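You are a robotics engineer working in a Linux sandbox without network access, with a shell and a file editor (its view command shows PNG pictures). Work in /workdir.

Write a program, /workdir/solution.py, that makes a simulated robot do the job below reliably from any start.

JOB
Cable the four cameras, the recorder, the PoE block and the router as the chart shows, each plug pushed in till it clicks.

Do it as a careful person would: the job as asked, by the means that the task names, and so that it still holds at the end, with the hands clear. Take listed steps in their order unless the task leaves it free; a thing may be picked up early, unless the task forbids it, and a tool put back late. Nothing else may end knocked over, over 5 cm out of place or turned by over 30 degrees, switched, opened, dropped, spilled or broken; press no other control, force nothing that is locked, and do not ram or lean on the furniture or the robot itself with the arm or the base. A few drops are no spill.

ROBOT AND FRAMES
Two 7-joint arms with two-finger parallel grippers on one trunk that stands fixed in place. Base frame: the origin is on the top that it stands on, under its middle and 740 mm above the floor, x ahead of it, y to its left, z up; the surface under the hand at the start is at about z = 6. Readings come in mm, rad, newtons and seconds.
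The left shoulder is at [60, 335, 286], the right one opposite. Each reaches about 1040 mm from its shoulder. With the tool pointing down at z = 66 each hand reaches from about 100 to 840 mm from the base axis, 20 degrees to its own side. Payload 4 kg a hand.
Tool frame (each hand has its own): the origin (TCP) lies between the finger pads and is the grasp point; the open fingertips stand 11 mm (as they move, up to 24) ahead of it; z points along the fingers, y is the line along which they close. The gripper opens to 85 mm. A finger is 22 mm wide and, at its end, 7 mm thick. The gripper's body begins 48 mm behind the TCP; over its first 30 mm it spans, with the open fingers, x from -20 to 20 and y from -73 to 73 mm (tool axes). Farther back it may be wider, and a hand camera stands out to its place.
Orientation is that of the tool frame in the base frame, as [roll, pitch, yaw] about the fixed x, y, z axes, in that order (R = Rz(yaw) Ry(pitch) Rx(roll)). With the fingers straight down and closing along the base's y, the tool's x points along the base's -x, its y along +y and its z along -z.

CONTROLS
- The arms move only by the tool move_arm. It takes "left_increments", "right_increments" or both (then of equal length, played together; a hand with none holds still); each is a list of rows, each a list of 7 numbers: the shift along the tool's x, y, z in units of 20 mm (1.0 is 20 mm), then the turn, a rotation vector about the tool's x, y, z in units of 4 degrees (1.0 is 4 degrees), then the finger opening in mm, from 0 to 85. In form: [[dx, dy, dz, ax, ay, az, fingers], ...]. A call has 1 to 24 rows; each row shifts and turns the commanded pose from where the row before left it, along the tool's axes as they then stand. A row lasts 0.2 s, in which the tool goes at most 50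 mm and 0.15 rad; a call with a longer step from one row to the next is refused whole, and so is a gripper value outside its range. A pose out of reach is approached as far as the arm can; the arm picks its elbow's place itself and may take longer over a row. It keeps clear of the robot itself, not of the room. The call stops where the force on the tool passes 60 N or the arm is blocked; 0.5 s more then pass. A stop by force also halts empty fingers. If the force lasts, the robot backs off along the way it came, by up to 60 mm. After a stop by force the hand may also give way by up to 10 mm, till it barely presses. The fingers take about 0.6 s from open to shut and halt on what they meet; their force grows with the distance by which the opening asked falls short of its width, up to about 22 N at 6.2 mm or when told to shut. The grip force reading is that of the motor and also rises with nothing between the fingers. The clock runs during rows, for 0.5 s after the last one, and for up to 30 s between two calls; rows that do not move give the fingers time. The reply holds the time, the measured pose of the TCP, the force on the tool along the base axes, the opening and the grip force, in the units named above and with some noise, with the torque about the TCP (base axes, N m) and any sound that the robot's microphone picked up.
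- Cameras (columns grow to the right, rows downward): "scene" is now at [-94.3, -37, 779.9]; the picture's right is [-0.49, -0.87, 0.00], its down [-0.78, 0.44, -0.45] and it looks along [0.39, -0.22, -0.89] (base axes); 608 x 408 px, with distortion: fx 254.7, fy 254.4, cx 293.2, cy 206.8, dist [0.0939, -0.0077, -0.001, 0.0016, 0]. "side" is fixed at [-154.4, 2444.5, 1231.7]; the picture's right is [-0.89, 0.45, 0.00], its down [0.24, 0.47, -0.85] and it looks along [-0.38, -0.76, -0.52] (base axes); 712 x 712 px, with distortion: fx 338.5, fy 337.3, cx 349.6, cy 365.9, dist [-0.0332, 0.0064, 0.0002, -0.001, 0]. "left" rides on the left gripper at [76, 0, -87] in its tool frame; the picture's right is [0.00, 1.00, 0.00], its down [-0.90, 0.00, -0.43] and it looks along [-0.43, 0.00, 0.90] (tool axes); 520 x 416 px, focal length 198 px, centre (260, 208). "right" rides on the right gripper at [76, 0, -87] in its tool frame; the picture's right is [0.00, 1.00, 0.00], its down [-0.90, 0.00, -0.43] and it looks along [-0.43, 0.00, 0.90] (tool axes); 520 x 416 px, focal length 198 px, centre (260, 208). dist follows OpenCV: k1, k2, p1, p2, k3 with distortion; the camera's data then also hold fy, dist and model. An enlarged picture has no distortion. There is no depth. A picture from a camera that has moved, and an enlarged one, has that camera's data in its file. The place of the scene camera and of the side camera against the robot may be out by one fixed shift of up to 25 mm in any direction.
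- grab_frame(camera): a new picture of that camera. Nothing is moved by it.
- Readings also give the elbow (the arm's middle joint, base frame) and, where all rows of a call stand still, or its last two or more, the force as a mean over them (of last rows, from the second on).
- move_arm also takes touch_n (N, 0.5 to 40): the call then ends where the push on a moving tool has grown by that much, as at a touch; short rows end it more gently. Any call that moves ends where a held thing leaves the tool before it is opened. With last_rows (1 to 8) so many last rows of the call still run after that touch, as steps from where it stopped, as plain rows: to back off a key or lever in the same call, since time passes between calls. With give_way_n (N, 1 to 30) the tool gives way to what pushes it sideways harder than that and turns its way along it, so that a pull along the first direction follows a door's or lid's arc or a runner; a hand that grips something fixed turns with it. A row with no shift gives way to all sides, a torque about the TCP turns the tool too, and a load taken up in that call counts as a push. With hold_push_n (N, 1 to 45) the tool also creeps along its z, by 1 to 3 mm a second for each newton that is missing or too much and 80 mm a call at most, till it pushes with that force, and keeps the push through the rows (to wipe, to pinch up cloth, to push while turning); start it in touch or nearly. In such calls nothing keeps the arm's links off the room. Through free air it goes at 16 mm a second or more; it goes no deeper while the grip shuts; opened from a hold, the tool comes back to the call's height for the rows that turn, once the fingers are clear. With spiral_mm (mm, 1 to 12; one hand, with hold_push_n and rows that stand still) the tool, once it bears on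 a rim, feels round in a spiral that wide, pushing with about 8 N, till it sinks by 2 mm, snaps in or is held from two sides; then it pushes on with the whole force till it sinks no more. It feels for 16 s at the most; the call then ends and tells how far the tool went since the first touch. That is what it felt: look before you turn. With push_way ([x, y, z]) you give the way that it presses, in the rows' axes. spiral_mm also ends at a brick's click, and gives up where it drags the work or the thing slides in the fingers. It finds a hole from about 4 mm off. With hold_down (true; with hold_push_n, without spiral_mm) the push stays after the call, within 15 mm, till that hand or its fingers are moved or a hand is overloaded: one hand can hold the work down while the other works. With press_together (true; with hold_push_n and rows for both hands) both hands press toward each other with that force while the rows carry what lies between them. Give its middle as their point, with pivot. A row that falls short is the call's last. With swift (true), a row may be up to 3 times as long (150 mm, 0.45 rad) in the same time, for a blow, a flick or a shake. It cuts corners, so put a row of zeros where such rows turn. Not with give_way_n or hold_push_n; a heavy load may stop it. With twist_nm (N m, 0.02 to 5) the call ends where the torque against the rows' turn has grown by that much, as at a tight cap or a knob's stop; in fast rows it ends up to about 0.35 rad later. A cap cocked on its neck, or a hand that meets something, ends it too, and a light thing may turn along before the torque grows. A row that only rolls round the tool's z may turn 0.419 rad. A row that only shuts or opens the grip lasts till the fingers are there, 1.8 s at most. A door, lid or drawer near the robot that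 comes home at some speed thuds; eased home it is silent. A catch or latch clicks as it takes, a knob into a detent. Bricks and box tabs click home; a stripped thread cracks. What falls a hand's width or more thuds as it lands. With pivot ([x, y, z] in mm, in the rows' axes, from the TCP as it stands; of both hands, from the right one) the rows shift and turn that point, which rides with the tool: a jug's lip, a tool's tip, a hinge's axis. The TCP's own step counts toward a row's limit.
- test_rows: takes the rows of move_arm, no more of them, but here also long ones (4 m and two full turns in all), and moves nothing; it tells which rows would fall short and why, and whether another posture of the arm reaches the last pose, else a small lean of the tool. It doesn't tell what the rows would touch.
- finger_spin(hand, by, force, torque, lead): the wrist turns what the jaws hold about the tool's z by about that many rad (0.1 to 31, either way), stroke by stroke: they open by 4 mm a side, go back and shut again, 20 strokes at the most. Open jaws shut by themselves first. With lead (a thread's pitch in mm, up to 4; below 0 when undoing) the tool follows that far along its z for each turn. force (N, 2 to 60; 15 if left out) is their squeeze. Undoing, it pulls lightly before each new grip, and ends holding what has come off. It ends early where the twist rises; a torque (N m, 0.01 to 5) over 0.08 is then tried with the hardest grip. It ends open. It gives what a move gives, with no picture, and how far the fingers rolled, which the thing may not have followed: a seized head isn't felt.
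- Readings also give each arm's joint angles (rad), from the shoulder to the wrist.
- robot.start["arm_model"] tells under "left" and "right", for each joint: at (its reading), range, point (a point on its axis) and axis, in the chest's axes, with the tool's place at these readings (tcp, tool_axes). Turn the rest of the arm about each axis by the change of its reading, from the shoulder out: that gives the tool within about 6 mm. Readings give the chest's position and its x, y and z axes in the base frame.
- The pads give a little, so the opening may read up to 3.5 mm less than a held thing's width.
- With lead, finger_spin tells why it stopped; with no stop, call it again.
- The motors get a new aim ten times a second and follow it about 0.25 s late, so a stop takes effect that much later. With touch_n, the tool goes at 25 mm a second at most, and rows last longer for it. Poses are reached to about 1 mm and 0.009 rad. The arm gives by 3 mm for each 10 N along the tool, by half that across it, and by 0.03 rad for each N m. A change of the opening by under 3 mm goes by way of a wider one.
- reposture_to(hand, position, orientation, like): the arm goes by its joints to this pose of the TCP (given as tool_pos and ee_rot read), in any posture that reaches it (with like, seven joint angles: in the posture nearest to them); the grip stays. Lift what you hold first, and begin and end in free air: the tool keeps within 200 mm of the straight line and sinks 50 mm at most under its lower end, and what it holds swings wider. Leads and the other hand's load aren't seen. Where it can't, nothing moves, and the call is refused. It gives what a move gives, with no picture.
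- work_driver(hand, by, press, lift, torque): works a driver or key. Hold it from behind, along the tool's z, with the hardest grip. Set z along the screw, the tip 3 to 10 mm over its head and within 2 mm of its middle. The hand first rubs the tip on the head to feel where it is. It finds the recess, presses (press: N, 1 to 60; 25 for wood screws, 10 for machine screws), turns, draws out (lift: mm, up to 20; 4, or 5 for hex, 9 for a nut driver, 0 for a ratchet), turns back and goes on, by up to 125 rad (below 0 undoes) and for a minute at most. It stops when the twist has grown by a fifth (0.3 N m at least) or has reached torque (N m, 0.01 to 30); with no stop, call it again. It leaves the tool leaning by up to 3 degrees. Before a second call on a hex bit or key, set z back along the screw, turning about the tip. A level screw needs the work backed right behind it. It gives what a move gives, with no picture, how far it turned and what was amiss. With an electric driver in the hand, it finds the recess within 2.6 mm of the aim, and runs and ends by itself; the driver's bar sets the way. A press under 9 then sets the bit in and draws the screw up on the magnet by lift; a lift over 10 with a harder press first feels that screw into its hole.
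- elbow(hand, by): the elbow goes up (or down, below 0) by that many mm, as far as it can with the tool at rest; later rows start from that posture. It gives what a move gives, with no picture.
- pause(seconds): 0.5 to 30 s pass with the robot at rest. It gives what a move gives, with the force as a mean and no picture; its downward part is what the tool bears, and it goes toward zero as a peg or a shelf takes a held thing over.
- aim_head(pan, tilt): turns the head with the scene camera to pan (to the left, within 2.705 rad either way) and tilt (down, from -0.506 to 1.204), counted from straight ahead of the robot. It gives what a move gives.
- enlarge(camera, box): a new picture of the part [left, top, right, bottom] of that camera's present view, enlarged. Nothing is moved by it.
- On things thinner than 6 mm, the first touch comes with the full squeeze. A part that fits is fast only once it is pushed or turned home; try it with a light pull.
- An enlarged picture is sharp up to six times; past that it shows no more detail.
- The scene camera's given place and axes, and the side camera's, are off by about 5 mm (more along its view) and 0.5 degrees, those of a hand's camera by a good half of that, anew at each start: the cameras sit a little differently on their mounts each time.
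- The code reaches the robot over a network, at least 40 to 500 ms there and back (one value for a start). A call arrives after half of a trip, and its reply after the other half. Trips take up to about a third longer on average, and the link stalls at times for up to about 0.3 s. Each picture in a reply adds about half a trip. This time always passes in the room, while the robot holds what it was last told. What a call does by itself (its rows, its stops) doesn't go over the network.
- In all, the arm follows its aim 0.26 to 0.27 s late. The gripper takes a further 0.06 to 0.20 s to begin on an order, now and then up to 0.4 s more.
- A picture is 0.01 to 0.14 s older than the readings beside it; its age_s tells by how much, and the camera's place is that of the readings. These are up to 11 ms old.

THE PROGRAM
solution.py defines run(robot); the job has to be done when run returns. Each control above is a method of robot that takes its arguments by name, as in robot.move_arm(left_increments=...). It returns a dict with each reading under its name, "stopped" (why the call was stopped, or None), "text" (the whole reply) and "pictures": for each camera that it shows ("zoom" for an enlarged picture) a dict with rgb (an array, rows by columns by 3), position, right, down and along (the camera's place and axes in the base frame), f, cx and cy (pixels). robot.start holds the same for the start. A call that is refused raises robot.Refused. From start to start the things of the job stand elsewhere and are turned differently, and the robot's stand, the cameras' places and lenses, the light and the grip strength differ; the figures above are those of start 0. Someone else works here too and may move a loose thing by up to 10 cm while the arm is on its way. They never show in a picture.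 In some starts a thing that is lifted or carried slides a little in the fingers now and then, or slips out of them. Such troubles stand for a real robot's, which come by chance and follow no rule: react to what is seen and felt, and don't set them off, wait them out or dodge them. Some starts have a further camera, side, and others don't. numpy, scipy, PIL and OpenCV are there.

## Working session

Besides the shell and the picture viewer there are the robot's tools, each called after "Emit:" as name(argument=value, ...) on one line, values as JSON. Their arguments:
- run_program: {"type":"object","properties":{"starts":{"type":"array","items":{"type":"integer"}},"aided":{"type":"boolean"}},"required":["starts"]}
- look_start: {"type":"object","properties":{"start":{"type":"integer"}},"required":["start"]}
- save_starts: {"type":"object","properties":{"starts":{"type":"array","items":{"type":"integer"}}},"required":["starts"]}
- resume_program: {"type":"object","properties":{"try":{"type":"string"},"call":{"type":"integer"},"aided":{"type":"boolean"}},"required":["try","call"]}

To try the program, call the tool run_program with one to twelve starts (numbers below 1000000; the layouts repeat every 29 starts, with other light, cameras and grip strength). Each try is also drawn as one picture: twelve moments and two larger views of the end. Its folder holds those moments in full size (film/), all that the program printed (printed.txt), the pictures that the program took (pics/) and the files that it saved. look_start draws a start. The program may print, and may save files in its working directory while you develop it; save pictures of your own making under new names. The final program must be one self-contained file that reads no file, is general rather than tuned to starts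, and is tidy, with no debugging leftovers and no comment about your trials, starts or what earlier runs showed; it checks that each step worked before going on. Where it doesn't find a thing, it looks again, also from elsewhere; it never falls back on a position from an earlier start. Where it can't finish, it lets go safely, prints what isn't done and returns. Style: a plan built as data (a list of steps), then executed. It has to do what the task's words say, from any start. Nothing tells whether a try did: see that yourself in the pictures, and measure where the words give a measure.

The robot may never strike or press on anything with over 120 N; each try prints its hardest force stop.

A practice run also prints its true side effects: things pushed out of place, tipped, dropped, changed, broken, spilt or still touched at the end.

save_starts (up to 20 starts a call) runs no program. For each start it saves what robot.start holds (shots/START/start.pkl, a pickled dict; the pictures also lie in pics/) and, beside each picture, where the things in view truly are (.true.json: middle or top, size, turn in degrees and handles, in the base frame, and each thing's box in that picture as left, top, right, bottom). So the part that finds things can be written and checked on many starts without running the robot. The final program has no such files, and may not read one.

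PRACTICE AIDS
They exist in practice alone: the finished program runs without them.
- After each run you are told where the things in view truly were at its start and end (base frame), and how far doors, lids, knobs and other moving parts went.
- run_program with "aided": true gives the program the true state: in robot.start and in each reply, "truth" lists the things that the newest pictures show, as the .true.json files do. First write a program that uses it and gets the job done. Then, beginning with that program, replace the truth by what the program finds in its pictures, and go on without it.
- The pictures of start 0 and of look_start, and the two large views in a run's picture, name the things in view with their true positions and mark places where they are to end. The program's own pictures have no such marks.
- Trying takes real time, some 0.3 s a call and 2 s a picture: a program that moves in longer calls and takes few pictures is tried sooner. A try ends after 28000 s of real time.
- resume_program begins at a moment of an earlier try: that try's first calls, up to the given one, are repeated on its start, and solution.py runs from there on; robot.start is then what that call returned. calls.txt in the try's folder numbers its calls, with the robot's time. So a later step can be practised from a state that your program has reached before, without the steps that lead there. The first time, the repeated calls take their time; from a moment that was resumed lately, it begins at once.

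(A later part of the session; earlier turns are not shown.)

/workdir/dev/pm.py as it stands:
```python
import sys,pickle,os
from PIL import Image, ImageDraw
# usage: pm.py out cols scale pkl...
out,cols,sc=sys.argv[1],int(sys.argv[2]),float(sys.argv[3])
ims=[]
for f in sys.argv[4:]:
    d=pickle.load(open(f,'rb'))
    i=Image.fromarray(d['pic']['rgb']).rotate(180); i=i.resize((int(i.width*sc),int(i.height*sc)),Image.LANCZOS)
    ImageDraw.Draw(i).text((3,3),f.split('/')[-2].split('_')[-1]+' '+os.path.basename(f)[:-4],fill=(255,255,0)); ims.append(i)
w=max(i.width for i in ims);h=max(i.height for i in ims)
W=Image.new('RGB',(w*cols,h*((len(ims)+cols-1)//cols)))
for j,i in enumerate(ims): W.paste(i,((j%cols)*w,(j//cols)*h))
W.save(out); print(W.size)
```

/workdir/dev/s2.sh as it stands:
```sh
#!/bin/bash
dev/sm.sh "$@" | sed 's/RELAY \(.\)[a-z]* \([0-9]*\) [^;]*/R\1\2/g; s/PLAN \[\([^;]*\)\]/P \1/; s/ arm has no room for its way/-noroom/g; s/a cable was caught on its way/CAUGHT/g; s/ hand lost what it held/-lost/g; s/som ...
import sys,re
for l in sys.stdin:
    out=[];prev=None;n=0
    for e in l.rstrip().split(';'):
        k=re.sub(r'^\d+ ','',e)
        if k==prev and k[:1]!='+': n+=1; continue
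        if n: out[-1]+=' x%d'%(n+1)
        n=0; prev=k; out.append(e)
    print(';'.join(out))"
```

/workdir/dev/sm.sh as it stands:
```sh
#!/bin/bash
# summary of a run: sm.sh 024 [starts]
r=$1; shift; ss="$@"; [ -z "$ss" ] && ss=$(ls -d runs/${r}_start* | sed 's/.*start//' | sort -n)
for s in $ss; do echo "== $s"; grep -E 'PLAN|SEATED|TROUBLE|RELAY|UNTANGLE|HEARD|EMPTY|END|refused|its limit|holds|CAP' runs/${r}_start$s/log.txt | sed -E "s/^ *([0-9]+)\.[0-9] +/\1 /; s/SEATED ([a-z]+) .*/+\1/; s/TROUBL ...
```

```bash
cd /workdir; dev/s2.sh 032 | sed 's/[0-9]* +[a-z]*;//g' | cut -c1-1500
```

```text
== 33
140 P orange 0.0 white 1.9 red 9.4 purple 0.0 black 0.0 pink 0.0;1198 END [];
== 42
146 P orange 0.0 white 0.0 red 9.4 purple 1.1 black 0.0 pink 1.5;308 ! left-lost;1218 Rr13;1306 ! pink-sitsbad;1500 END [];
== 43
139 P orange 0.0 white 4.8 red 14.4 purple 0.0 black 0.1 pink 0.0;285 HEARD thud;491 holds [6.64 0.43 3.04] [-0.7 1.2 3.5] 1;493 holds [6.57 0.41 3.21] [0.3 0.7 -0.3] 1;731 ! hand has no room at B x12;1269 ! inway;1539 ! badshut;1631 Rr13;1773 ! pink-gone;1870 ! CAUGHT;1907 ! red-gone x2;1995 ! left-noroom;2014 refused it found no way there; nothing moved;2068 Rr5;2101 CAP;
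== 46
139 P orange 0.0 white 0.0 red 9.4 purple 0.0 black 0.0 pink 0.0;325 ! cable of camera C is caught;354 ! CAUGHT;386 ! inway x10;849 ! inway x2;1058 ! CAUGHT;1100 ! B is no longer where it was seen x11;1526 Rr13 x2;2001 ! inway x3;2100 CAP;
== 48
146 P orange 0.0 white 0.0 red 9.9 purple 0.0 black 2.0 pink 0.0;182 ! orange-sitsbad;646 ! right-noroom;685 Rr13;764 Rl13;980 ! B found no flat place;1033 ! B does not sit well in fingers;1591 END [];
== 51
151 P orange 0.0 red 5.4 purple 0.0 white 6.0 black 0.0 pink 0.0;1166 END [];
== 52
160 P orange 0.0 red 5.4 purple 0.0 white 6.0 black 0.0 pink 0.0;977 stopped left force on passed its limit at 60 N ; commanded pose is now measured one <315.5 196.9 24.6 | -1;977 ! badshut;1351 END [];
== 53
140 P pink 0.0 purple 2.8 orange 0.0 white 1.2 red 10.6 black 4.5;899 ! red-gone;938 ! inway;977 Rr13;1455 END [];
== 54
140 P purple 0.0 orange 0.0 white 1.5 red 9.4 black 0.4 pink 0.0;1234 END [];
== 55
143 P orange 0.0 red 5.9 black 0.0 purple 1.5 white 6.0 pink 1.5;769 ! CAUGHT;825 ! purple-sitsbad;927 ! CAUGHT;945 HEARD thud;1011 ! inway;1200 Rl5;1225 ! inway;1273 Rr5;1657 ! badshut;1793 ! plug did not click;1860 ! badshut;1917 Rr5;1949 ! right-notthere x2;1957 stopped right force on passed its limit at 65 N ; commanded pose is now measured one <313.4 -34.7 234.2 |;1957 ! right-notthere;1959 stopped right force on passed its limit at 66 N ; commanded pose is now measured one <313.8 -32.7 234.5 |;1959 ! right-notthere;1961 HEARD thud thud thud;2011 Rr5;2028 ! inway;2086 Rr5;2100 CAP;
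== 57
137 P orange 0.0 red 5.4 purple 0.0 white 6.0 black 0.0 pink 0.0;1132 END [];
== 68
131 P orange 4.8 white 1.5 red 9.4 purple 0.0 black 0.0 pink 2.5;1161 ! inway x2;1253 Rr5;1288 ! inway x2;1399 Rr5;1432 ! inway;1482 ! badshut;1588 Rr5;1598 ! badshut;1631 Rr5;1891 END [];
```

```bash
cd /workdir; cat src/f_holds.py; cat dev/lg.sh dev/pp.sh
```

```text
# ---------------------------------------------------------------- holding things

# The hand's pose in the thing's frame, the thing's width, how much higher the fingers may grip it, and the entries.
Grip = namedtuple('Grip', 'hold width slack entries')
# How awkward a way in is, the opening on the way down, and the poses through which the hand then slides to its hold.
Entry = namedtuple('Entry', 'cost opening slide', defaults=[()])

HOLDER_LEAN, JOIN_LEAN = -32, 27   # the hands that join a socket and a plug lean away from each other
LOW = 0.8                          # the height of the fingertips over the bench


def tips_at(point, lean, width):
    """The hand's pose when its fingers, shut on that width, end over the point and reach down to it."""
    return hand_at(point, 0, lean).moved(z=11 * abs(np.sin(np.radians(lean)))).ahead(z=-fingertips(width))


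def plug_hold(lean):
    """The hand's pose in a plug's frame: as low as the bench allows, and just clear of a port's face."""
    front = np.clip(5.5 + 29 * np.tan(np.radians(lean)), -1, 2.5 + max(lean, 0) / 27)
    return tips_at((front - 11 * np.cos(np.radians(lean)), 0, LOW - 5), lean, 13)


def socket_hold(lean):
    """The hand's pose in a socket's frame; all leans share the spot on which the pads press."""
    return hand_at((14, 0, 17 - SOCKET_AXIS), 0, lean).ahead(z=6.5 - fingertips(21))


def lean_of(load):
    return np.degrees(np.arctan2(load.R[2, 0], -load.R[0, 0]))


def lying(plug):
    """A plug's pose as it is gripped: flat on the bench, unless it plainly lies on something or its cable does."""
    dip = np.clip(plug.angles[1], -5, 25) * (abs(plug.angles[1]) > 5)
    return Pose.at(plug.p, plug.heading, dip).at_height(max(plug.p[2] if plug.p[2] > 7 else 5, 4 + dip / 3))


def boot_grip(scene, plug, colour, lean):
    """A grip on the plug's boot, from above or, where that is crowded, by sliding up along its cable."""
    def crowding(place, opening, weight):
        tip, finger = opening / 2 + 8, opening / 2 + 15
        return sum(share * scene.covered(place, (-12.5, 12.5), y, but=colour) for inner, outer, share in
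                   ((opening / 2 - 2, tip, weight), (tip, finger, 1 / 60)) for y in ((inner, outer), (1 - outer, 1 - inner)))

    plug, hold = lying(plug), plug_hold(lean)
    tips = hold([0, 0, fingertips(13)])
    buried = scene.covered(plug, (-17, 2), (-5, 6), but=colour) / 7
    weight = 1 / 50 if plug.p[2] > 7 else 1 / 10   # a raised plug is gripped above what it lies on
    above = min(Entry((28 - opening) / 8 + 2 * buried + crowding(plug.ahead(tips[0]), opening, weight), opening)
                for opening in (28, 23, 19))
    places = scene.trace(colour, plug)[:14]
    slide = [plug.inverse() * place * tips_at((0, 0, LOW - 5), lean, 13) for place in places]
    crossed = np.cumsum([scene.covered(place, (-2, 3), (-7, 8), but=colour) for place in places]) / 40
    entries = [Entry(2 + index / 7 + 20 * min(1, buried + crossed[index]) + crowding(places[index], 11, 1 / 10), 11, slide[index::-2])
               for index in range(1, len(places), 2)]
    entries = [above, *sorted((entry for entry in entries if entry.cost < 15), key=lambda entry: entry.cost)[:2]]
    return Grip(hold, 13, max(2, 1.3 - tips[2]), sorted(entries, key=lambda entry: entry.cost))


def cable_grip(scene, plug, colour, lean):
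    """A grip on the cable behind the plug, where it lies most free; None if the cable doesn't show."""
    def crowding(entry):
        index, place = entry
        return index + scene.covered(place, (-14, 15), (-16, 17), but=colour)

    places = scene.trace(colour, plug)[2:]
    if not places:
        return None
    _, place = min(enumerate(places), key=crowding)
    return Grip(lying(plug).inverse() * place.at_height(0) * tips_at((0, 0, LOW), lean, 5), 5, 2.5, [Entry(0, 16)])


def reach_in(arm, thing, grip, entry):
    """Brings the fingers to both sides of a thing; tells whether they got there."""
    start, *slide = [thing * pose for pose in (*entry.slide, grip.hold)]
    up = np.cross(thing.level().R[:, 0], thing.R[:, 1])
    if not (arm.nudge(start.moved(*32 * up), start.moved(*16 * up), force=5, opening=entry.opening) and arm.nudge(start, force=3, mm=2.5)):
        note('touched', arm.pose.p - start.p)  #dev
        arm.move(arm.pose.moved(z=1.2))
    higher = max(0, arm.aim.p[2] - start.p[2])
    if higher > grip.slack or not slide:
        return higher <= grip.slack
    arm.grip(grip.width + 7, 3)
    arm.nudge(*(pose.moved(z=higher) for pose in slide), force=5, mm=5)
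    note('slid in', arm.pose.p - slide[-1].p, arm.reading('contact_force'))  #dev
    keep(arm.look(thing.p, 110), 'slid')  #dev
    return np.linalg.norm(arm.pose.p - slide[-1].moved(z=higher).p) < 4.5


def take(arm, thing, grip, shut=0, spare=0):
    """Gets the fingers to a thing and shuts them on it; it may prove wider by what is spare."""
    for entry in grip.entries:
        note('entry', entry.cost, entry.opening, len(entry.slide))  #dev
        if reach_in(arm, thing, grip, entry):
            break
        arm.nudge(arm.aim.at_height((thing * grip.hold).p[2] + 32), force=8)
    else:
        raise Trouble("something lay in the fingers' way")
    began, force = arm.cell.reply['time'], arm.reading('contact_force')
    width = arm.grip(shut, 5)
    note('take', arm.name, width, arm.pose.p - (thing * grip.hold).p, arm.reading('contact_force'), arm.cell.reply['time'] - began)  #dev
    pinched = arm.cell.reply['time'] - began > 4.5 or np.linalg.norm(arm.reading('contact_force') - force) > 5
    if pinched or not -2.5 < width - grip.width < grip.width / 5 + 1 + spare:
        raise Trouble('the fingers did not shut on the thing as they should')
    arm.load = arm.pose.inverse() * thing


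def pick_up(arm, scene, plug, colour, grip):
    """Takes a plug just off the bench, first drawing it out from under any lead that lies across its nose."""
    take(arm, lying(plug), grip)
    drawn = lying(plug).ahead((-28 if grip.width > 10 else -48) * scene.is_crossed(plug, colour, 0 if grip.width > 10 else -25))
    carry(arm, [drawn.moved(z=2), drawn.moved(z=25)])


def see_held(arm, colour, plain=0.7):
    """Makes sure that the plug is in the fingers; if that share of its edges shows, measures how it sits there."""
    pattern, lean = held_pattern(colour), lean_of(arm.load)
    expected = arm.pose * Pose(arm.load.p * (1, 0, 1), hand_at((0, 0, 0), 0, lean).R.T)
    view = arm.look(expected([8, 0, 0]), 85)
    keep(view, 'held_' + colour, load=(arm.load.p, arm.load.R))  #dev
    unmoved, _ = pattern.fit([view], arm.pose * arm.load, (1.2, 1, 1, 0, 2, 1), (0.6,), 96)
    slid, score = pattern.fit([view], expected, (7, 1.5, 2, 0, 12, 3), (1.2, 0.6))
    pose, share = max((pattern.refine([view], guess, expected, (3, 1, 1.5, 1, dip, 2)) for guess, dip in ((unmoved, 3), (slid, 8))),
                      key=lambda fit: fit[1])
    ray = expected(8 * X) - view.camera.p
    pose = pose.moved(*0.75 * ray * (ray @ (expected(8 * X) - pose(8 * X))) / (ray @ ray))   # one view hardly tells distance
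    front = (pose.inverse() * arm.pose)([[-11, 0, fingertips(13)], [-11, 0, fingertips(13) - 30]])[:, 0].max()
    note('held', colour, expected.inverse() * pose, score, share, 'front', front)  #dev
    if score < 0.25 or not 11 < arm.reading('opening') < 15.5 or (share > plain and front > TIP - SEATED - 0.5):
        raise Trouble(f'the {colour} plug does not sit well in the fingers')
    if share > plain:
        arm.load = arm.pose.inverse() * pose
    return view


def carry(arm, way, then=None):
    """Takes what the hand holds along the way, pulling only lightly; a long way names the poses that come then."""
    route, later = ([pose * arm.load.inverse() for pose in poses] for poses in (way, then or ()))
    if not (arm.nudge(*route, force=9) if then is None else arm.steer(route, later, mm=21, touch_n=9)):
        raise Trouble('a cable was caught on its way')


def rise(arm):
    """Lifts an empty hand clear, backing out of any cable that it has caught."""
    start = arm.aim
    for x, y in ((0, 0), (30, 0), (-30, 30), (-30, -30)):
        if arm.nudge(start.moved(x, y), start.moved(x, y).at_height(max(start.p[2], 150)), force=8):
            return
        arm.nudge(start, force=8, opening=40)


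def put_down(arm, height):
    """Lowers what the hand holds until it rests; gives the height at which it does."""
    def lowered(z):
        return arm.aim.moved(z=min(0, z - (arm.pose * arm.load).p[2]))

    if arm.nudge(lowered(height + 14), force=5):
        arm.nudge(lowered(height - 1), force=2.5, mm=2.5)
    return (arm.pose * arm.load).p[2]


def let_go(arm):
    arm.grip(min(85, max(arm.opening, arm.reading('opening') + 9)))
    arm.load = None
    arm.nudge(arm.aim.moved(z=45), force=8)


# ---------------------------------------------------------------- pushing a plug in

class Port:
    """An opening for a plug; that of a held socket goes with the hand that holds it."""

    def __init__(self, pose, holder=None):
        self.holder, self.place = holder, holder.pose.inverse() * pose if holder else pose

    @property
    def pose(self):
        return self.holder.pose * self.place if self.holder else self.place


def tip_in(arm, port):
    return (port.pose.inverse() * arm.pose * arm.load)(TIP * X)


def tip_to(arm, port, depth, y=0.0, z=0.0):
    return port.pose.ahead(depth - TIP, y, z) * arm.load.inverse()


def poke(arm, port, y, z, clicks):
    """Pushes the plug lightly against that spot of the port; tells whether it is in and has locked."""
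    tip = tip_in(arm, port)
    clear = np.clip(tip[0], -4.5, 0) - 2.5
    way = [tip_to(arm, port, clear, *tip[1:]), tip_to(arm, port, clear, y, z)]
    if port.holder:   # a stop by force would make the holder give way, so the arms' own give limits this push
        arm.move(*way, tip_to(arm, port, 4, y, z), mm=2.5, rest=3)
        note('probe', np.array([y, z]), tip_in(arm, port), arm.reading('contact_force'), port.holder.reading('contact_force'))  #dev
        way = []
    if way or port.pose.R[:, 0] @ arm.reading('contact_force') > -4.5:
        arm.nudge(*way, tip_to(arm, port, SEATED + 4, y, z), force=7, mm=1.5)
        note('poke', np.array([y, z]), tip_in(arm, port), arm.reading('contact_force'), arm.cell.clicks - clicks)  #dev
    return locks(arm, port, y, z, clicks)


def locks(arm, port, y, z, clicks):
    """Pushes home a plug that has found the hole; tells whether it has clicked or, failing that, twice withstands a pull."""
    for _ in range(2):
        if not 11 < arm.reading('opening') < 15.5:
            raise Trouble('the plug slipped from the fingers')
        if tip_in(arm, port)[0] > 4 and arm.cell.clicks == clicks:
            arm.nudge(tip_to(arm, port, SEATED + 6, y, z), force=13, mm=1.5)
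            note('harder', tip_in(arm, port), arm.reading('contact_force'), arm.cell.clicks - clicks)  #dev
        (depth, *aside), clicked = tip_in(arm, port), arm.cell.clicks > clicks
        if clicked and depth > SEATED - 4:
            return True
        if not clicked and (depth > SEATED + 2.5 or np.abs(aside).max() > (3.5 if depth > 4 else 8)):
            raise Trouble('the plug went past its port')
        if not (clicked or depth > 4) or arm.nudge(tip_to(arm, port, depth - 14, y, z), force=8, mm=1.5):
            return False
        note('holds', tip_in(arm, port), arm.reading('contact_force'), arm.cell.clicks - clicks)  #dev
        arm.nudge(tip_to(arm, port, depth - 0.5, y, z), force=12, mm=1.5)
        if arm.cell.clicks == clicks:   # a plug that jams askew rights itself in loosened fingers
            arm.grip(19)
            arm.grip(0)
    return clicked or depth > SEATED - 2.5


def push_in(arm, sight, rounds):
    """Tries the spots where the hole most likely is, till the plug clicks; sight() looks and gives the port."""
    steps, clicks = np.arange(-4, 4.1, 0.2), arm.cell.clicks
    y, z = np.meshgrid(steps, steps, indexing='ij')
    likely, untried = (1 + (y / 1.0) ** 2 + (z / 1.6) ** 2) ** -2.5, np.ones_like(y)
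    for _ in range(rounds):
        port = sight()
        for _ in range(7):
            best = ndimage.gaussian_filter(likely * untried, 2.5).argmax()
            if poke(arm, port, y.flat[best], z.flat[best], clicks):
                return
            _, hit_y, hit_z = tip_in(arm, port)
            untried *= 1 - 0.92 * np.exp(-((y - hit_y) / 0.65) ** 4 - ((z - hit_z) / 0.65) ** 4)
        untried **= 0.6
        arm.nudge(tip_to(arm, port, -10), force=8, mm=4)
    raise Trouble('the plug did not click')
#!/bin/bash
# usage: lg.sh run from to [extra exclude]
awk -v a=$2 -v b=$3 '$1>=a && $1<=b' runs/$1/log.txt | grep -v "travel\|marks\|calibration\|stopped\|letter\|costs\|PLAN\|harder\|opening${4:+\\|$4}" | sed 's/np.float64//g; s/ -0.0 0.0>/>/g; s/ 5.1 |/ |/g' | cut -c1-140
#!/bin/bash
# pp.sh run cols scale start:num ...
r=$1;c=$2;s=$3;shift 3; f=""
for a in "$@"; do f="$f $(ls runs/${r}_start${a%%:*}/$(printf %03d ${a##*:})_*.pkl)"; done
python3 dev/pm.py v/a.png $c $s $f
```

```bash
cd /workdir; dev/lg.sh 032_start46 100 480 "poke\|probe\|press" | head -90
```

```text
 102.7    steered right [-1.12, -0.42, -1.15, 1.98, 2.75, -1.36, 0.08] [0.01, 0.01, -0.0, -0.0, 0.01, 0.0, -0.02]
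 103.7 #12 survey
 109.4    steered right [-1.22, -0.35, -1.67, 1.8, 2.78, -1.32, -0.36] [0.02, -0.04, 0.06, 0.0, -0.04, -0.02, 0.05]
 112.2    steered right [-1.49, -0.46, -2.11, 1.53, 2.75, -1.38, -0.6] [0.05, -0.04, 0.11, -0.0, -0.05, -0.03, 0.05]
 114.2    steered right [-1.55, -0.51, -2.22, 1.41, 2.74, -1.41, -0.67] [0.06, -0.03, 0.13, 0.01, -0.07, -0.02, 0.06]
 115.2 #13 survey
 122.0    steered right [-1.4, -0.58, -1.74, 1.5, 2.57, -1.54, -0.71] [0.01, -0.03, 0.06, 0.0, -0.04, -0.03, 0.03]
 123.9    steered right [-1.39, -0.55, -1.66, 1.56, 2.59, -1.54, -0.75] [0.01, -0.03, 0.05, 0.0, -0.03, -0.02, 0.04]
 126.0    steered right [-1.38, -0.53, -1.57, 1.6, 2.61, -1.55, -0.79] [0.0, -0.03, 0.05, 0.0, -0.03, -0.02, 0.03]
 128.0    steered right [-1.38, -0.51, -1.49, 1.63, 2.63, -1.55, -0.81] [0.0, -0.03, 0.04, 0.0, -0.03, -0.02, 0.03]
 129.9    steered right [-1.4, -0.5, -1.42, 1.66, 2.65, -1.57, -0.84] [-0.01, -0.02, 0.03, 0.0, -0.02, -0.02, 0.03]
 132.9    steered right [-1.79, -0.46, -1.24, 1.64, 2.7, -1.65, -0.91] [0.0, -0.0, 0.01, 0.0, -0.01, -0.0, 0.01]
 135.0    reposture left [0.34, 0.41, -0.29, 1.44, 0.12, 1.3, 2.5] None 4.28
 139.6 #14 sockets
 139.6 socket <98.7 88.0 8.6 | -4.0 -0.4 -10.2> 0.77
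 139.6 socket <145.0 88.1 8.5 | 12.7 -0.1 6.3> 0.76
 139.6 ADVANCE orange ['camera C', 'recorder PoE 3'] call 82
 147.5    steered left [-1.12, 0.21, -1.24, 1.74, 0.2, 1.33, 2.46] [0.02, -0.01, 0.03, -0.0, -0.02, 0.0, 0.02]
 149.3    steered left [-1.2, 0.43, -1.59, 1.74, 0.44, 1.42, 2.16] [-0.0, 0.01, -0.01, 0.0, 0.0, -0.0, -0.01]
 155.0    steered right [-1.31, -0.43, -1.55, 1.71, 2.71, -1.46, -0.67] [-0.0, -0.03, 0.04, -0.0, -0.03, -0.02, 0.04]
 156.9 #15 survey
 156.9 plugs orange [(0.66, <-129.3 141.1 4.9 | -19.3>)]
 160.7    steered right [-1.41, -0.42, -2.0, 1.61, 2.76, -1.36, -0.54] [0.05, -0.04, 0.1, 0.0, -0.05, -0.02, 0.05]
 163.3    steered right [-1.52, -0.46, -2.29, 1.46, 2.8, -1.38, -0.76] [0.07, -0.04, 0.13, -0.0, -0.07, -0.03, 0.06]
 165.3    steered right [-1.49, -0.53, -2.26, 1.36, 2.74, -1.43, -0.79] [0.05, -0.03, 0.1, 0.0, -0.06, -0.02, 0.05]
 167.3    steered right [-1.48, -0.61, -2.24, 1.25, 2.68, -1.49, -0.82] [0.04, -0.03, 0.11, 0.0, -0.06, -0.03, 0.04]
 167.3 #16 survey
 167.3 plugs orange [(0.69, <-128.9 141.2 4.9 | -19.2>), (0.65, <-98.7 228.0 4.9 | -19.5>)]
 167.3 pick 0.0 recorder PoE 3 <-128.9 141.2 4.9 | -19.2> boot ('right', 0)
 169.9    steered right [-1.48, -0.61, -2.24, 1.25, 2.68, -1.49, -0.82] [0.04, -0.03, 0.1, 0.0, -0.06, -0.03, 0.05]
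 171.6    steered right [-1.48, -0.61, -2.24, 1.25, 2.68, -1.49, -0.83] [0.04, -0.03, 0.1, 0.0, -0.06, -0.03, 0.05]
 171.6    reposture right [1.04, 0.63, -0.11, 1.51, 0.08, 1.01, 1.64] None 7.59
 184.1 #17 above_orange
 186.9 #18 behind_orange
 186.9 inspect orange <-129.6 141.0 3.8 | -19.0 -0.4 0.1> 0.76 0.56 0.72
 186.9 entry 0.0 28 0
 194.0 take right 13.0 [0.23, -0.56, 0.12] [-0.8, -0.1, 0.5] 2.0
 196.0 #19 held_orange
 196.0 held orange <-0.4 0.2 -0.1 | -0.1 0.4 0.1> 0.69 0.95 front 3.35
 232.9 #20 held_orange
 232.9 held orange <0.2 0.2 0.1 | -0.1 -3.1 0.1> 0.76 0.95 front 4.22
 247.7 SEATED orange recorder PoE 3
 247.7 ADVANCE orange ['camera C'] call 125
 250.1 #21 survey
 250.1 plugs orange [(0.66, <-56.3 68.7 4.9 | 23.0>)]
 250.1 pick 0.0 camera C <-56.3 68.7 4.9 | 23.0> boot ('right', 27)
 253.9 #22 above_orange
 256.8 #23 behind_orange
 256.8 inspect orange <-57.0 68.7 4.0 | 23.0 3.3 -0.3> 0.7 0.5 0.59
 256.8 entry 0.0 28 0
 263.3 take right 13.1 [0.52, 0.21, -0.34] [0.1, -0.4, 0.6] 1.9
 265.1 #24 held_orange
 265.1 held orange <-1.0 0.1 -0.5 | -0.1 6.2 0.3> 0.44 0.51 front 4.4
 274.9    steered right [0.97, 0.41, -0.33, 2.2, 0.48, 0.57, 1.47] [0.01, -0.0, 0.02, -0.0, -0.02, -0.0, 0.02]
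 279.4 #25 sockets
 279.4 socket <99.1 87.7 8.7 | -3.6 -0.4 -11.9> 0.77
 279.4 socket <145.4 87.9 8.5 | 12.5 -0.1 5.0> 0.76
 282.1    steered left [0.07, 0.59, -0.73, 1.61, 0.43, 1.11, 2.23] [-0.0, -0.0, -0.01, 0.0, 0.01, -0.0, -0.01]
 284.0    steered left [0.35, 0.5, -0.27, 1.62, 0.15, 1.05, 2.48] [-0.02, 0.01, -0.03, -0.0, 0.02, 0.01, -0.02]
 290.0 #26 socket
 290.0 socket near <144.7 87.4 10.1 | 11.2 0.7 0.8> 0.79 lean 20
 290.0 gripped as 0.75 <144.7 87.4 8.5 | 11.2>
 290.0 entry 0.0 28 0
 297.1 take left 21.1 [0.06, -0.81, 0.36] [0.7, 1.0, 0.1] 2.0
 302.7 #27 raised
 315.2 PULLED True False
 315.2 #28 parted
 325.3 TROUBLE the cable of camera C is caught
 332.6 #29 held_orange
 332.6 held orange <-0.5 0.1 -0.1 | 0.3 0.7 0.1> 0.59 0.74 front 4.57
 335.1 #30 sockets
 335.1 socket <40.4 30.2 11.3 | 50.6 -0.6 42.2> 0.76
 335.1 socket <73.5 59.2 11.1 | 34.0 -6.8 -52.2> 0.6
 342.2 #31 socket
 342.2 socket near <68.3 59.5 16.9 | 22.3 9.5 -51.3> 0.61 lean 10
 342.2 gripped as -51.29 <68.2 59.8 12.8 | 22.3 0.0 -32.0>
 342.2 entry 0.0 35 0
 349.7 take left 21.1 [-0.16, -0.0, 0.36] [0.5, -0.4, 2.5] 1.9
 351.6 #32 rolled
 351.6 label 0.21 21.1
 354.1 TROUBLE a cable was caught on its way
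 365.7 #33 held_orange
 365.7 held orange <-0.3 0.2 0.0 | 0.3 0.2 0.3> 0.52 0.66 front 4.88
 368.2 #34 sockets
 368.2 socket <66.1 76.6 11.9 | 17.8 -2.3 -49.0> 0.78
 374.7 #35 socket
 374.7 socket near <64.4 77.5 14.7 | 14.9 1.7 -45.1> 0.78 lean 10
 374.7 gripped as -45.14 <64.4 77.8 12.8 | 14.9 -0.0 -31.1>
 374.7 entry 0 35 0
 378.1 touched [-3.36, 13.85, 27.49]
```

```bash
cd /workdir; dev/lg.sh 032_start43 130 800 "poke\|probe\|press\|entry\|plugs" | head -120
```

```text
 134.3 #13 survey
 139.0 #14 sockets
 139.0 socket <97.2 89.6 8.6 | -12.6 -0.3 -13.3> 0.77
 139.0 socket <140.8 89.1 8.4 | 14.5 -0.3 8.1> 0.76
 139.0 ADVANCE orange ['camera C', 'recorder PoE 3'] call 66
 142.0 #15 survey
 148.8    steered left [-0.58, 0.21, -1.29, 1.85, 0.21, 1.24, 2.36] [0.0, -0.01, 0.01, 0.0, -0.01, -0.0, 0.01]
 150.3    steered left [-0.64, 0.35, -1.51, 1.85, 0.36, 1.29, 2.17] [0.0, 0.0, 0.0, -0.0, 0.0, 0.01, -0.0]
 151.5 #16 survey
 151.5 pick 0.97 recorder PoE 3 <-55.1 189.7 4.8 | 2.3> boot ('left', 0)
 156.3 #17 above_orange
 158.8 #18 behind_orange
 158.8 inspect orange <-54.4 190.1 4.5 | 2.3 0.5 0.4> 0.75 0.62 0.71
 165.3 take left 13.2 [-0.07, -0.35, -0.18] [-0.6, -0.4, 0.3] 1.9
 167.0 #19 held_orange
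 167.0 held orange <-0.1 0.3 0.2 | -0.2 1.0 -0.2> 0.71 0.96 front 2.7
 183.0    steered left [-0.78, 0.19, -1.37, 1.7, 0.21, 1.39, 2.52] [-0.0, 0.0, -0.01, 0.0, 0.0, 0.0, -0.0]
 187.2    steered left [0.4, 0.02, 0.0, 1.73, 0.01, 1.37, 2.74] [-0.29, 0.01, -0.3, -0.01, 0.01, 0.0, -0.01]
 209.4 #20 held_orange
 209.4 held orange <0.2 -0.2 0.3 | -0.1 -0.4 -0.1> 0.76 0.98 front 2.51
 219.1 SEATED orange recorder PoE 3
 219.1 ADVANCE orange ['camera C'] call 92
 221.4 #21 survey
 221.4 pick 0.0 camera C <-50.7 58.3 4.8 | 18.9> boot ('right', 27)
 226.3    steered left [0.65, 0.1, -0.0, 1.76, 0.0, 1.28, 2.25] [-0.08, 0.0, -0.09, -0.0, 0.01, 0.0, -0.01]
 230.4    steered left [-0.07, -0.07, 0.0, 1.78, 0.0, 1.43, 2.12] [0.02, -0.0, 0.02, 0.0, -0.0, -0.0, 0.0]
 237.6 #22 above_orange
 240.6 #23 behind_orange
 240.6 inspect orange <-48.8 59.1 3.5 | 18.6 2.4 0.0> 0.69 0.59 0.57
 247.4 take right 13.1 [-0.42, 0.24, -0.14] [0.5, -0.7, 0.2] 2.0
 249.2 #24 held_orange
 249.2 held orange <-1.2 0.1 -0.7 | -0.0 1.2 0.1> 0.47 0.55 front 4.32
 260.8 #25 sockets
 260.8 socket <97.4 90.2 8.6 | -12.3 -0.2 -11.1> 0.77
 260.8 socket <141.0 89.2 8.4 | 14.2 -0.3 7.0> 0.76
 267.8 #26 socket
 267.8 socket near <140.3 88.3 9.9 | 12.6 1.8 1.0> 0.79 lean 20
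 267.8 gripped as 0.96 <140.3 88.3 8.4 | 12.6>
 275.1 take left 21.2 [-0.52, 0.63, -0.04] [0.6, -0.5, 0.1] 2.1
 280.5 #27 raised
 285.1    HEARD thud
 285.1 PULLED True True
 285.1 #28 parted
 290.2 landed <11.1 89.1 8.4 | 0.1 0.1 0.1> [0.4, 0.3, 1.2]
 311.2 #29 holder
 311.2 socket held <-0.6 -0.6 -0.0 | 0.3> 0.81 1.0 front 2.3
 321.1 #30 held_orange
 321.1 held orange <-0.9 -0.0 -0.4 | 0.0 1.1 -0.2> 0.68 0.72 front 4.01
 321.1 #31 holder
 321.1 socket held <-0.1 0.1 -0.0 | -0.0> 0.81 1.0 front 2.37
 321.1 plug from holder <0.5 0.1 0.0 | 0.0 0.0 -0.0> 0.66 0.9
 321.1 notch <0.0 -0.1 0.5 | 0.0 0.0 0.0> 0.8
 338.2 #32 sockets
 338.2 socket <16.1 91.8 8.9 | 0.6 -0.1 17.9> 0.78
 341.9    steered left [-0.23, 0.75, -1.05, 1.56, 0.68, 1.24, 2.31] [-0.0, -0.0, 0.01, -0.0, -0.01, -0.0, 0.0]
 343.4 #33 sockets
 343.4 socket <16.5 89.7 8.5 | 0.9 -0.1 6.8> 0.79
 346.5 #34 sockets
 346.5 socket <16.4 87.6 8.5 | 0.6 0.0 -6.5> 0.78
 346.5 socket <41.0 39.8 12.3 | 7.2 -9.6 61.0> 0.56
 360.1 SEATED orange camera C
 360.1 ADVANCE white ['camera A', 'recorder PoE 1'] call 163
 364.9    steered right [0.96, 0.34, -0.0, 1.74, 0.36, 0.93, 1.71] [0.02, -0.0, 0.02, 0.0, -0.01, -0.01, 0.0]
 371.8    steered left [-0.48, 0.03, 0.0, 1.59, 0.0, 1.52, 2.05] [-0.09, -0.0, -0.1, -0.0, 0.0, -0.0, -0.0]
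 382.2 #35 survey
 382.2 pick 6.0 recorder PoE 1 <-128.0 -4.6 4.8 | -15.9> boot ('left', 0)
 387.5 #36 above_white
 390.5 #37 behind_white
 390.5 inspect white <-128.1 -4.1 4.8 | -15.7 1.1 -0.1> 0.71 0.74 0.67
 396.6 touched [0.99, -1.21, -0.38]
 401.0 slid in [1.75, -0.7, 1.02] [-0.3, 0.4, -1.1]
 401.0 #38 slid
 403.0 take left 13.6 [1.45, -0.6, 1.02] [-1.1, 0.0, -0.1] 2.0
 405.6 #39 held_white
 405.6 held white <5.8 1.1 3.8 | 1.9 2.5 0.8> 0.33 0.44 front -1.5
 439.3 #40 held_white
 439.3 held white <4.4 0.7 4.3 | -1.0 16.0 1.6> 0.55 0.66 front 1.72
 456.5 #41 held_white
 456.5 held white <0.4 0.1 -0.9 | -0.3 0.7 -0.1> 0.56 0.81 front 1.37
 472.2 #42 held_white
 472.2 held white <1.4 0.0 -0.1 | 0.1 -5.5 -0.3> 0.57 0.81 front -0.66
 491.1 holds [6.64, 0.43, 3.04] [-0.7, 1.2, 3.5] 1
 493.6 holds [6.57, 0.41, 3.21] [0.3, 0.7, -0.3] 1
 498.9 SEATED white recorder PoE 1
 498.9 ADVANCE white ['camera A'] call 229
 501.2 #43 survey
 501.2 pick 1.84 camera A <-28.1 118.1 4.8 | 12.4> boot ('left', 0)
 506.1 #44 above_white
 508.7 #45 behind_white
 508.7 inspect white <-28.1 117.8 5.6 | 11.5 1.7 -8.3> 0.71 0.59 0.58
 513.6 touched [-0.94, -0.6, -0.78]
 516.3 take left 13.4 [-1.24, -1.8, 0.52] [-0.5, 0.6, 0.4] 1.8
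 518.0 #46 held_white
 518.0 held white <0.4 0.2 -0.0 | -0.3 0.2 -0.3> 0.6 0.82 front 0.56
 527.3 #47 held_white
 527.3 held white <-0.3 0.2 -0.3 | -0.2 -0.0 -0.5> 0.68 0.84 front 0.86
 537.0 SEATED white camera A
 537.0 ADVANCE red ['camera B', 'recorder PoE 2'] call 247
 539.6 #48 survey
 544.8    steered left [0.58, 0.06, 0.0, 1.81, 0.0, 1.27, 2.32] [-0.02, 0.0, -0.03, -0.0, 0.0, 0.0, -0.01]
 548.5    steered left [-0.02, -0.07, 0.0, 1.79, -0.0, 1.41, 2.2] [0.14, -0.0, 0.13, 0.0, 0.01, -0.0, -0.01]
 556.9 #49 survey
 556.9 pick 3.44 recorder PoE 2 <-87.7 -284.9 4.8 | 30.4> boot ('right', 0)
 564.7    steered right [-0.74, 0.21, -1.39, 1.96, 0.22, 1.16, 2.51] [-0.0, 0.0, -0.01, 0.0, 0.01, 0.0, -0.01]
 566.5 #50 above_red
 568.8 #51 behind_red
 568.8 inspect red <-88.4 -284.4 4.1 | 29.1 4.1 -0.4> 0.72 0.58 0.66
 575.0 take right 13.8 [-0.65, 0.92, 0.22] [0.6, -0.3, 0.3] 1.8
 576.7 #52 held_red
 576.7 held red <-0.9 -0.1 0.2 | 1.0 4.7 -0.3> 0.6 0.95 front 3.5
 581.8    steered right [-0.55, 0.53, -1.21, 2.3, 0.75, 0.77, 2.47] [0.0, 0.0, 0.0, -0.0, -0.0, 0.0, -0.0]
 588.2    LEEWAY 12.16 [-1.08, 0.47, -1.86, 2.04, 0.49, 1.22, 2.68]
 589.3    steered right [-1.13, 0.39, -1.83, 2.04, 0.42, 1.18, 2.79] [0.03, 0.05, -0.02, 0.0, 0.04, 0.03, -0.07]
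 595.8    steered right [-1.25, 0.36, -2.03, 1.86, 0.38, 1.4, 2.27] [0.0, 0.0, -0.0, 0.0, 0.0, 0.0, -0.0]
 605.0    steered right [0.65, 0.05, -0.0, 1.71, 0.04, 1.32, 2.46] [-0.18, 0.01, -0.19, -0.0, 0.01, 0.0, -0.01]
 628.5 #53 held_red
 628.5 held red <-0.2 -0.1 -0.0 | 0.2 -0.3 0.1> 0.75 0.98 front 3.65
 640.4 SEATED red recorder PoE 2
 640.4 ADVANCE red ['camera B'] call 287
 642.8 #54 survey
```

```bash
cd /workdir; dev/pp.sh 032 4 0.6 46:25 46:26 46:27 46:28 46:30 46:31 46:32 46:34 46:35 46:37 46:38 46:40; dev/lg.sh 032_start46 374 480 "poke\|probe\|press\|steered" | head -60
```

```text
(1248, 747)
 374.7 #35 socket
 374.7 socket near <64.4 77.5 14.7 | 14.9 1.7 -45.1> 0.78 lean 10
 374.7 gripped as -45.14 <64.4 77.8 12.8 | 14.9 -0.0 -31.1>
 374.7 entry 0 35 0
 378.1 touched [-3.36, 13.85, 27.49]
 379.7 entry 3 14 2
 383.6 touched [-0.47, 5.1, 9.79]
 386.0 TROUBLE something lay in the fingers' way
 391.8 #36 held_orange
 391.8 held orange <-0.6 0.2 0.2 | 0.3 -0.2 0.2> 0.51 0.61 front 5.16
 399.4 #37 sockets
 399.4 socket <68.4 72.7 11.6 | 19.3 -0.7 -45.5> 0.79
 406.2 #38 socket
 406.2 socket near <67.5 73.0 14.1 | 18.2 1.2 -43.7> 0.8 lean 10
 406.2 gripped as -43.68 <67.5 73.2 12.9 | 18.2 0.0 -33.7>
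 406.2 entry 0 35 0
 410.4 touched [-4.25, 9.51, 18.16]
 412.4 entry 3 14 2
 416.2 touched [-1.59, 5.13, 10.16]
 418.6 TROUBLE something lay in the fingers' way
 424.4 #39 held_orange
 424.4 held orange <-0.4 0.2 0.1 | 0.3 1.6 0.3> 0.52 0.6 front 4.82
 432.5 #40 sockets
 432.5 socket <74.8 76.6 11.2 | 17.2 -2.8 -45.6> 0.79
 440.1 #41 socket
 440.1 socket near <73.2 77.1 14.6 | 15.5 1.1 -43.0> 0.8 lean 10
 440.1 gripped as -42.99 <73.1 77.4 12.8 | 15.5 -0.0 -29.0>
 440.1 entry 0 35 0
 444.6 touched [-3.24, 11.16, 21.65]
 446.5 entry 2 14 2
 449.5 touched [-2.55, 8.17, 21.05]
 451.4 entry 3 14 2
 457.3 touched [-1.53, 4.0, 8.25]
 459.6 TROUBLE something lay in the fingers' way
 459.6 TROUBLE something lay in the fingers' way
 477.3 ADVANCE orange ['camera C'] call 242
```

View /workdir/v/a.png

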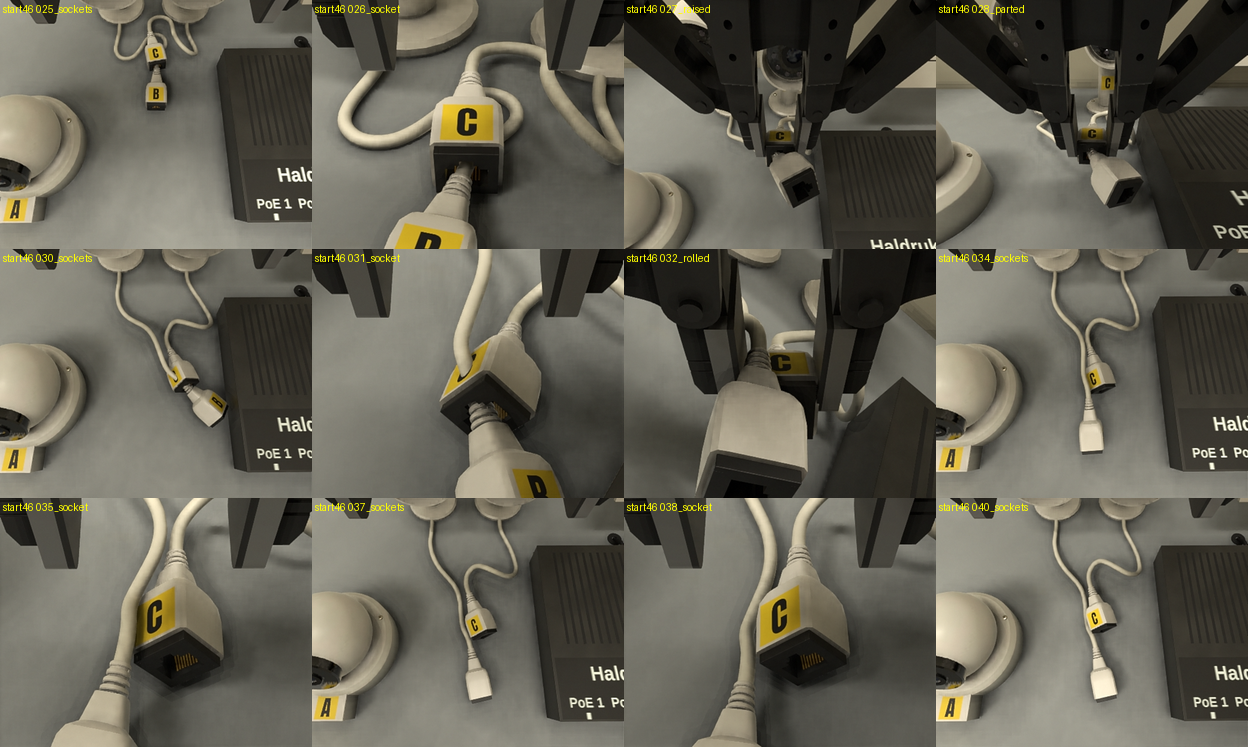

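```bash
cd /workdir; dev/lg.sh 032_start46 1040 1200 "poke\|probe\|press\|steered" | head -40; dev/lg.sh 032_start43 690 800 "poke\|probe\|press\|steered" | head -40; ls runs/032_start43 | grep sock | tr '\n' ' '; ls runs/032_start46 | grep sock | tr '\n' ' '
```

```text
1044.3 take left 20.7 [-0.17, -0.1, -0.32] [-0.7, -0.2, 0.0] 2.1
1046.2 #85 rolled
1046.2 label 0.0 20.7
1048.4 ROLL BACK <127.0 95.0 32.6 | 10.0 -0.0 -45.0>
1058.7 TROUBLE a cable was caught on its way
1075.0 #86 held_red
1075.0 held red <-1.0 0.0 -0.6 | 0.2 3.4 0.1> 0.57 0.56 front 4.57
1081.9 #87 sockets
1081.9 socket <68.1 82.7 10.6 | 15.3 -4.6 -43.9> 0.77
1086.0 #88 sockets
1086.0 socket <65.7 88.7 8.5 | 17.8 0.0 1.1> 0.78
1092.7 #89 sockets
1092.7 socket <70.1 83.6 9.5 | 21.2 -8.2 -41.1> 0.62
1092.7 socket <99.0 76.3 11.8 | -21.8 -1.6 -37.5> 0.56
1100.0 #90 socket
1100.0 socket near <101.1 74.2 11.6 | -17.2 -16.1 -39.4> 0.36 lean 10
1100.0 TROUBLE the socket of camera B is no longer where it was seen
1104.3 #91 held_red
1104.3 held red <-1.1 0.1 -0.5 | 0.2 3.9 0.2> 0.62 0.71 front 4.53
1107.7 #92 sockets
1107.7 socket <68.2 82.6 10.7 | 15.2 -4.7 -44.2> 0.78
1110.0 #93 sockets
1110.0 socket <65.4 88.8 8.5 | 17.7 0.0 1.0> 0.78
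1113.1 #94 sockets
1113.1 socket <69.9 83.4 9.4 | 21.2 -8.2 -40.9> 0.62
1113.1 socket <99.3 76.8 11.2 | -22.9 -2.4 -34.9> 0.56
1120.5 #95 socket
1120.5 socket near <101.0 74.0 11.5 | -16.3 -14.2 -39.7> 0.36 lean 10
1120.5 TROUBLE the socket of camera B is no longer where it was seen
1124.8 #96 held_red
1124.8 held red <-0.3 0.1 0.0 | 0.2 -0.6 0.2> 0.62 0.76 front 4.94
1127.1 #97 sockets
1127.1 socket <68.5 82.5 10.7 | 15.4 -4.6 -44.4> 0.77
1129.4 #98 sockets
1129.4 socket <65.8 88.5 8.5 | 17.8 0.0 1.6> 0.78
1132.6 #99 sockets
1132.6 socket <70.1 83.5 9.5 | 21.2 -8.2 -40.9> 0.62
1132.6 socket <99.2 76.6 11.4 | -22.7 -2.3 -37.0> 0.56
1139.8 #100 socket
1139.8 socket near <101.0 74.0 11.2 | -16.3 -14.3 -40.2> 0.35 lean 10
 691.4    NO WAY BEYOND left
 695.6 SLIDE 41.16 30.09 [-14.98, 45.01, 0.0] [-0.29, 0.37, 14.64]
 698.9 slid [-14.79, 44.57, 13.44] [0.9, -0.2, 0.4]
 702.9 #61 sockets
 702.9 socket <27.5 93.6 9.2 | 3.6 0.6 -20.0> 0.78
 708.0 #62 sockets
 708.0 socket <27.6 96.3 8.4 | 4.4 -0.0 0.3> 0.77
 711.1 #63 sockets
 711.1 socket <27.8 94.8 8.7 | 4.2 -0.9 -16.9> 0.78
 711.1 socket <40.9 39.8 12.3 | 7.3 -9.5 60.7> 0.56
 711.1    NO WAY BEYOND left
 714.0    NO WAY BEYOND left
 718.4 SLIDE 41.03 29.98 [-14.98, 45.01, 0.0] [0.44, -1.12, 14.67]
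 721.6 slid [-14.36, 43.88, 13.57] [-0.1, -0.2, -0.1]
 725.7 #64 sockets
 725.7 socket <27.3 101.1 9.0 | 5.3 -1.0 21.4> 0.78
 727.9 #65 sockets
 727.9 socket <27.6 95.6 8.4 | 4.1 0.1 -2.7> 0.77
 731.1 #66 sockets
 731.1 socket <28.0 95.1 8.7 | 4.1 -0.9 -16.8> 0.78
 731.1 socket <41.0 40.1 12.3 | 7.2 -9.6 61.7> 0.56
 731.1 TROUBLE the hand has no room at the socket of camera B
 731.1 #67 held_red
 731.1 held red <-0.8 0.0 0.3 | 1.6 4.0 1.9> 0.61 0.69 front 3.56
 734.0 #68 sockets
 734.0 socket <27.7 93.9 9.1 | 4.0 0.7 -18.8> 0.78
 736.2 #69 sockets
 736.2 socket <27.4 95.6 8.4 | 3.9 0.1 -2.9> 0.77
 739.5 #70 sockets
 739.5 socket <28.0 95.2 8.7 | 4.5 -0.8 -16.4> 0.78
 739.5 socket <41.1 40.1 12.2 | 7.2 -9.6 61.0> 0.56
 739.5    NO WAY BEYOND left
 742.5    NO WAY BEYOND left
 746.7 SLIDE 41.25 30.22 [-14.98, 45.01, 0.0] [-0.08, -0.85, 14.77]
 749.9 slid [-15.28, 45.55, 14.27] [0.7, 0.4, 0.5]
 754.0 #71 sockets
 754.0 socket <27.7 93.7 9.1 | 4.1 0.7 -18.8> 0.78
 756.4 #72 sockets
 756.4 socket <27.7 95.5 8.4 | 4.3 0.1 -2.8> 0.77
 759.5 #73 sockets
014_sockets.pkl 025_sockets.pkl 026_socket.pkl 032_sockets.pkl 033_sockets.pkl 034_sockets.pkl 058_sockets.pkl 059_sockets.pkl 060_sockets.pkl 061_sockets.pkl 062_sockets.pkl 063_sockets.pkl 064_sockets.pkl 065_sockets.pkl 066_sockets.pkl 068_sockets.pkl 069_sockets.pkl 070_sockets.pkl 071_sockets.pkl 072_sockets.pkl 073_sockets.pkl 074_sockets.pkl 075_sockets.pkl 076_sockets.pkl 078_sockets.pkl 079_sockets.pkl 080_sockets.pkl 081_sockets.pkl 082_sockets.pkl 083_sockets.pkl 084_sockets.pkl 085_sockets.pkl 086_sockets.pkl 088_sockets.pkl 089_sockets.pkl 090_sockets.pkl 091_sockets.pkl 092_sockets.pkl 093_sockets.pkl 094_sockets.pkl 095_sockets.pkl 096_sockets.pkl 098_sockets.pkl 099_sockets.pkl 100_sockets.pkl 101_sockets.pkl 102_sockets.pkl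 103_sockets.pkl 104_sockets.pkl 105_sockets.pkl 106_sockets.pkl 111_sockets.pkl 112_sockets.pkl 113_sockets.pkl 114_sockets.pkl 115_sockets.pkl 116_sockets.pkl 117_sockets.pkl 118_sockets.pkl 119_sockets.pkl 121_sockets.pkl 122_sockets.pkl 123_sockets.pkl 124_sockets.pkl 125_sockets.pkl 126_sockets.pkl 127_sockets.pkl 128_sockets.pkl 129_sockets.pkl 131_sockets.pkl 132_sockets.pkl 133_sockets.pkl 134_sockets.pkl 135_sockets.pkl 136_sockets.pkl 137_sockets.pkl 138_sockets.pkl 139_sockets.pkl 141_sockets.pkl 142_sockets.pkl 143_sockets.pkl 144_sockets.pkl 145_sockets.pkl 146_sockets.pkl 147_sockets.pkl 148_sockets.pkl 149_sockets.pkl 151_sockets.pkl 152_sockets.pkl 153_sockets.pkl 154_sockets.pkl 155_sockets.pkl 156_sockets.pkl 157_sockets.pkl 158_sockets.pkl 159_sockets.pkl 014_sockets.pkl 025_sockets.pkl 026_socket.pkl 030_sockets.pkl 031_socket.pkl 034_sockets.pkl 035_socket.pkl 037_sockets.pkl 038_socket.pkl 040_sockets.pkl 041_socket.pkl 046_sockets.pkl 047_socket.pkl 049_sockets.pkl 050_socket.pkl 053_sockets.pkl 054_socket.pkl 056_sockets.pkl 057_socket.pkl 059_sockets.pkl 060_socket.pkl 082_sockets.pkl 083_sockets.pkl 084_sockets.pkl 087_sockets.pkl 088_sockets.pkl 089_sockets.pkl 090_socket.pkl 092_sockets.pkl 093_sockets.pkl 094_sockets.pkl 095_socket.pkl 097_sockets.pkl 098_sockets.pkl 099_sockets.pkl 100_socket.pkl 102_sockets.pkl 103_sockets.pkl 104_sockets.pkl 105_socket.pkl 110_sockets.pkl 111_sockets.pkl 112_sockets.pkl 113_socket.pkl 115_sockets.pkl 116_sockets.pkl 117_sockets.pkl 118_socket.pkl 120_sockets.pkl 121_sockets.pkl 122_sockets.pkl 123_socket.pkl 125_sockets.pkl 126_sockets.pkl 127_sockets.pkl 128_socket.pkl 130_sockets.pkl 131_sockets.pkl 132_sockets.pkl 133_socket.pkl 178_sockets.pkl 179_socket.pkl 181_sockets.pkl 182_socket.pkl 185_sockets.pkl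 186_sockets.pkl 187_socket.pkl 
```

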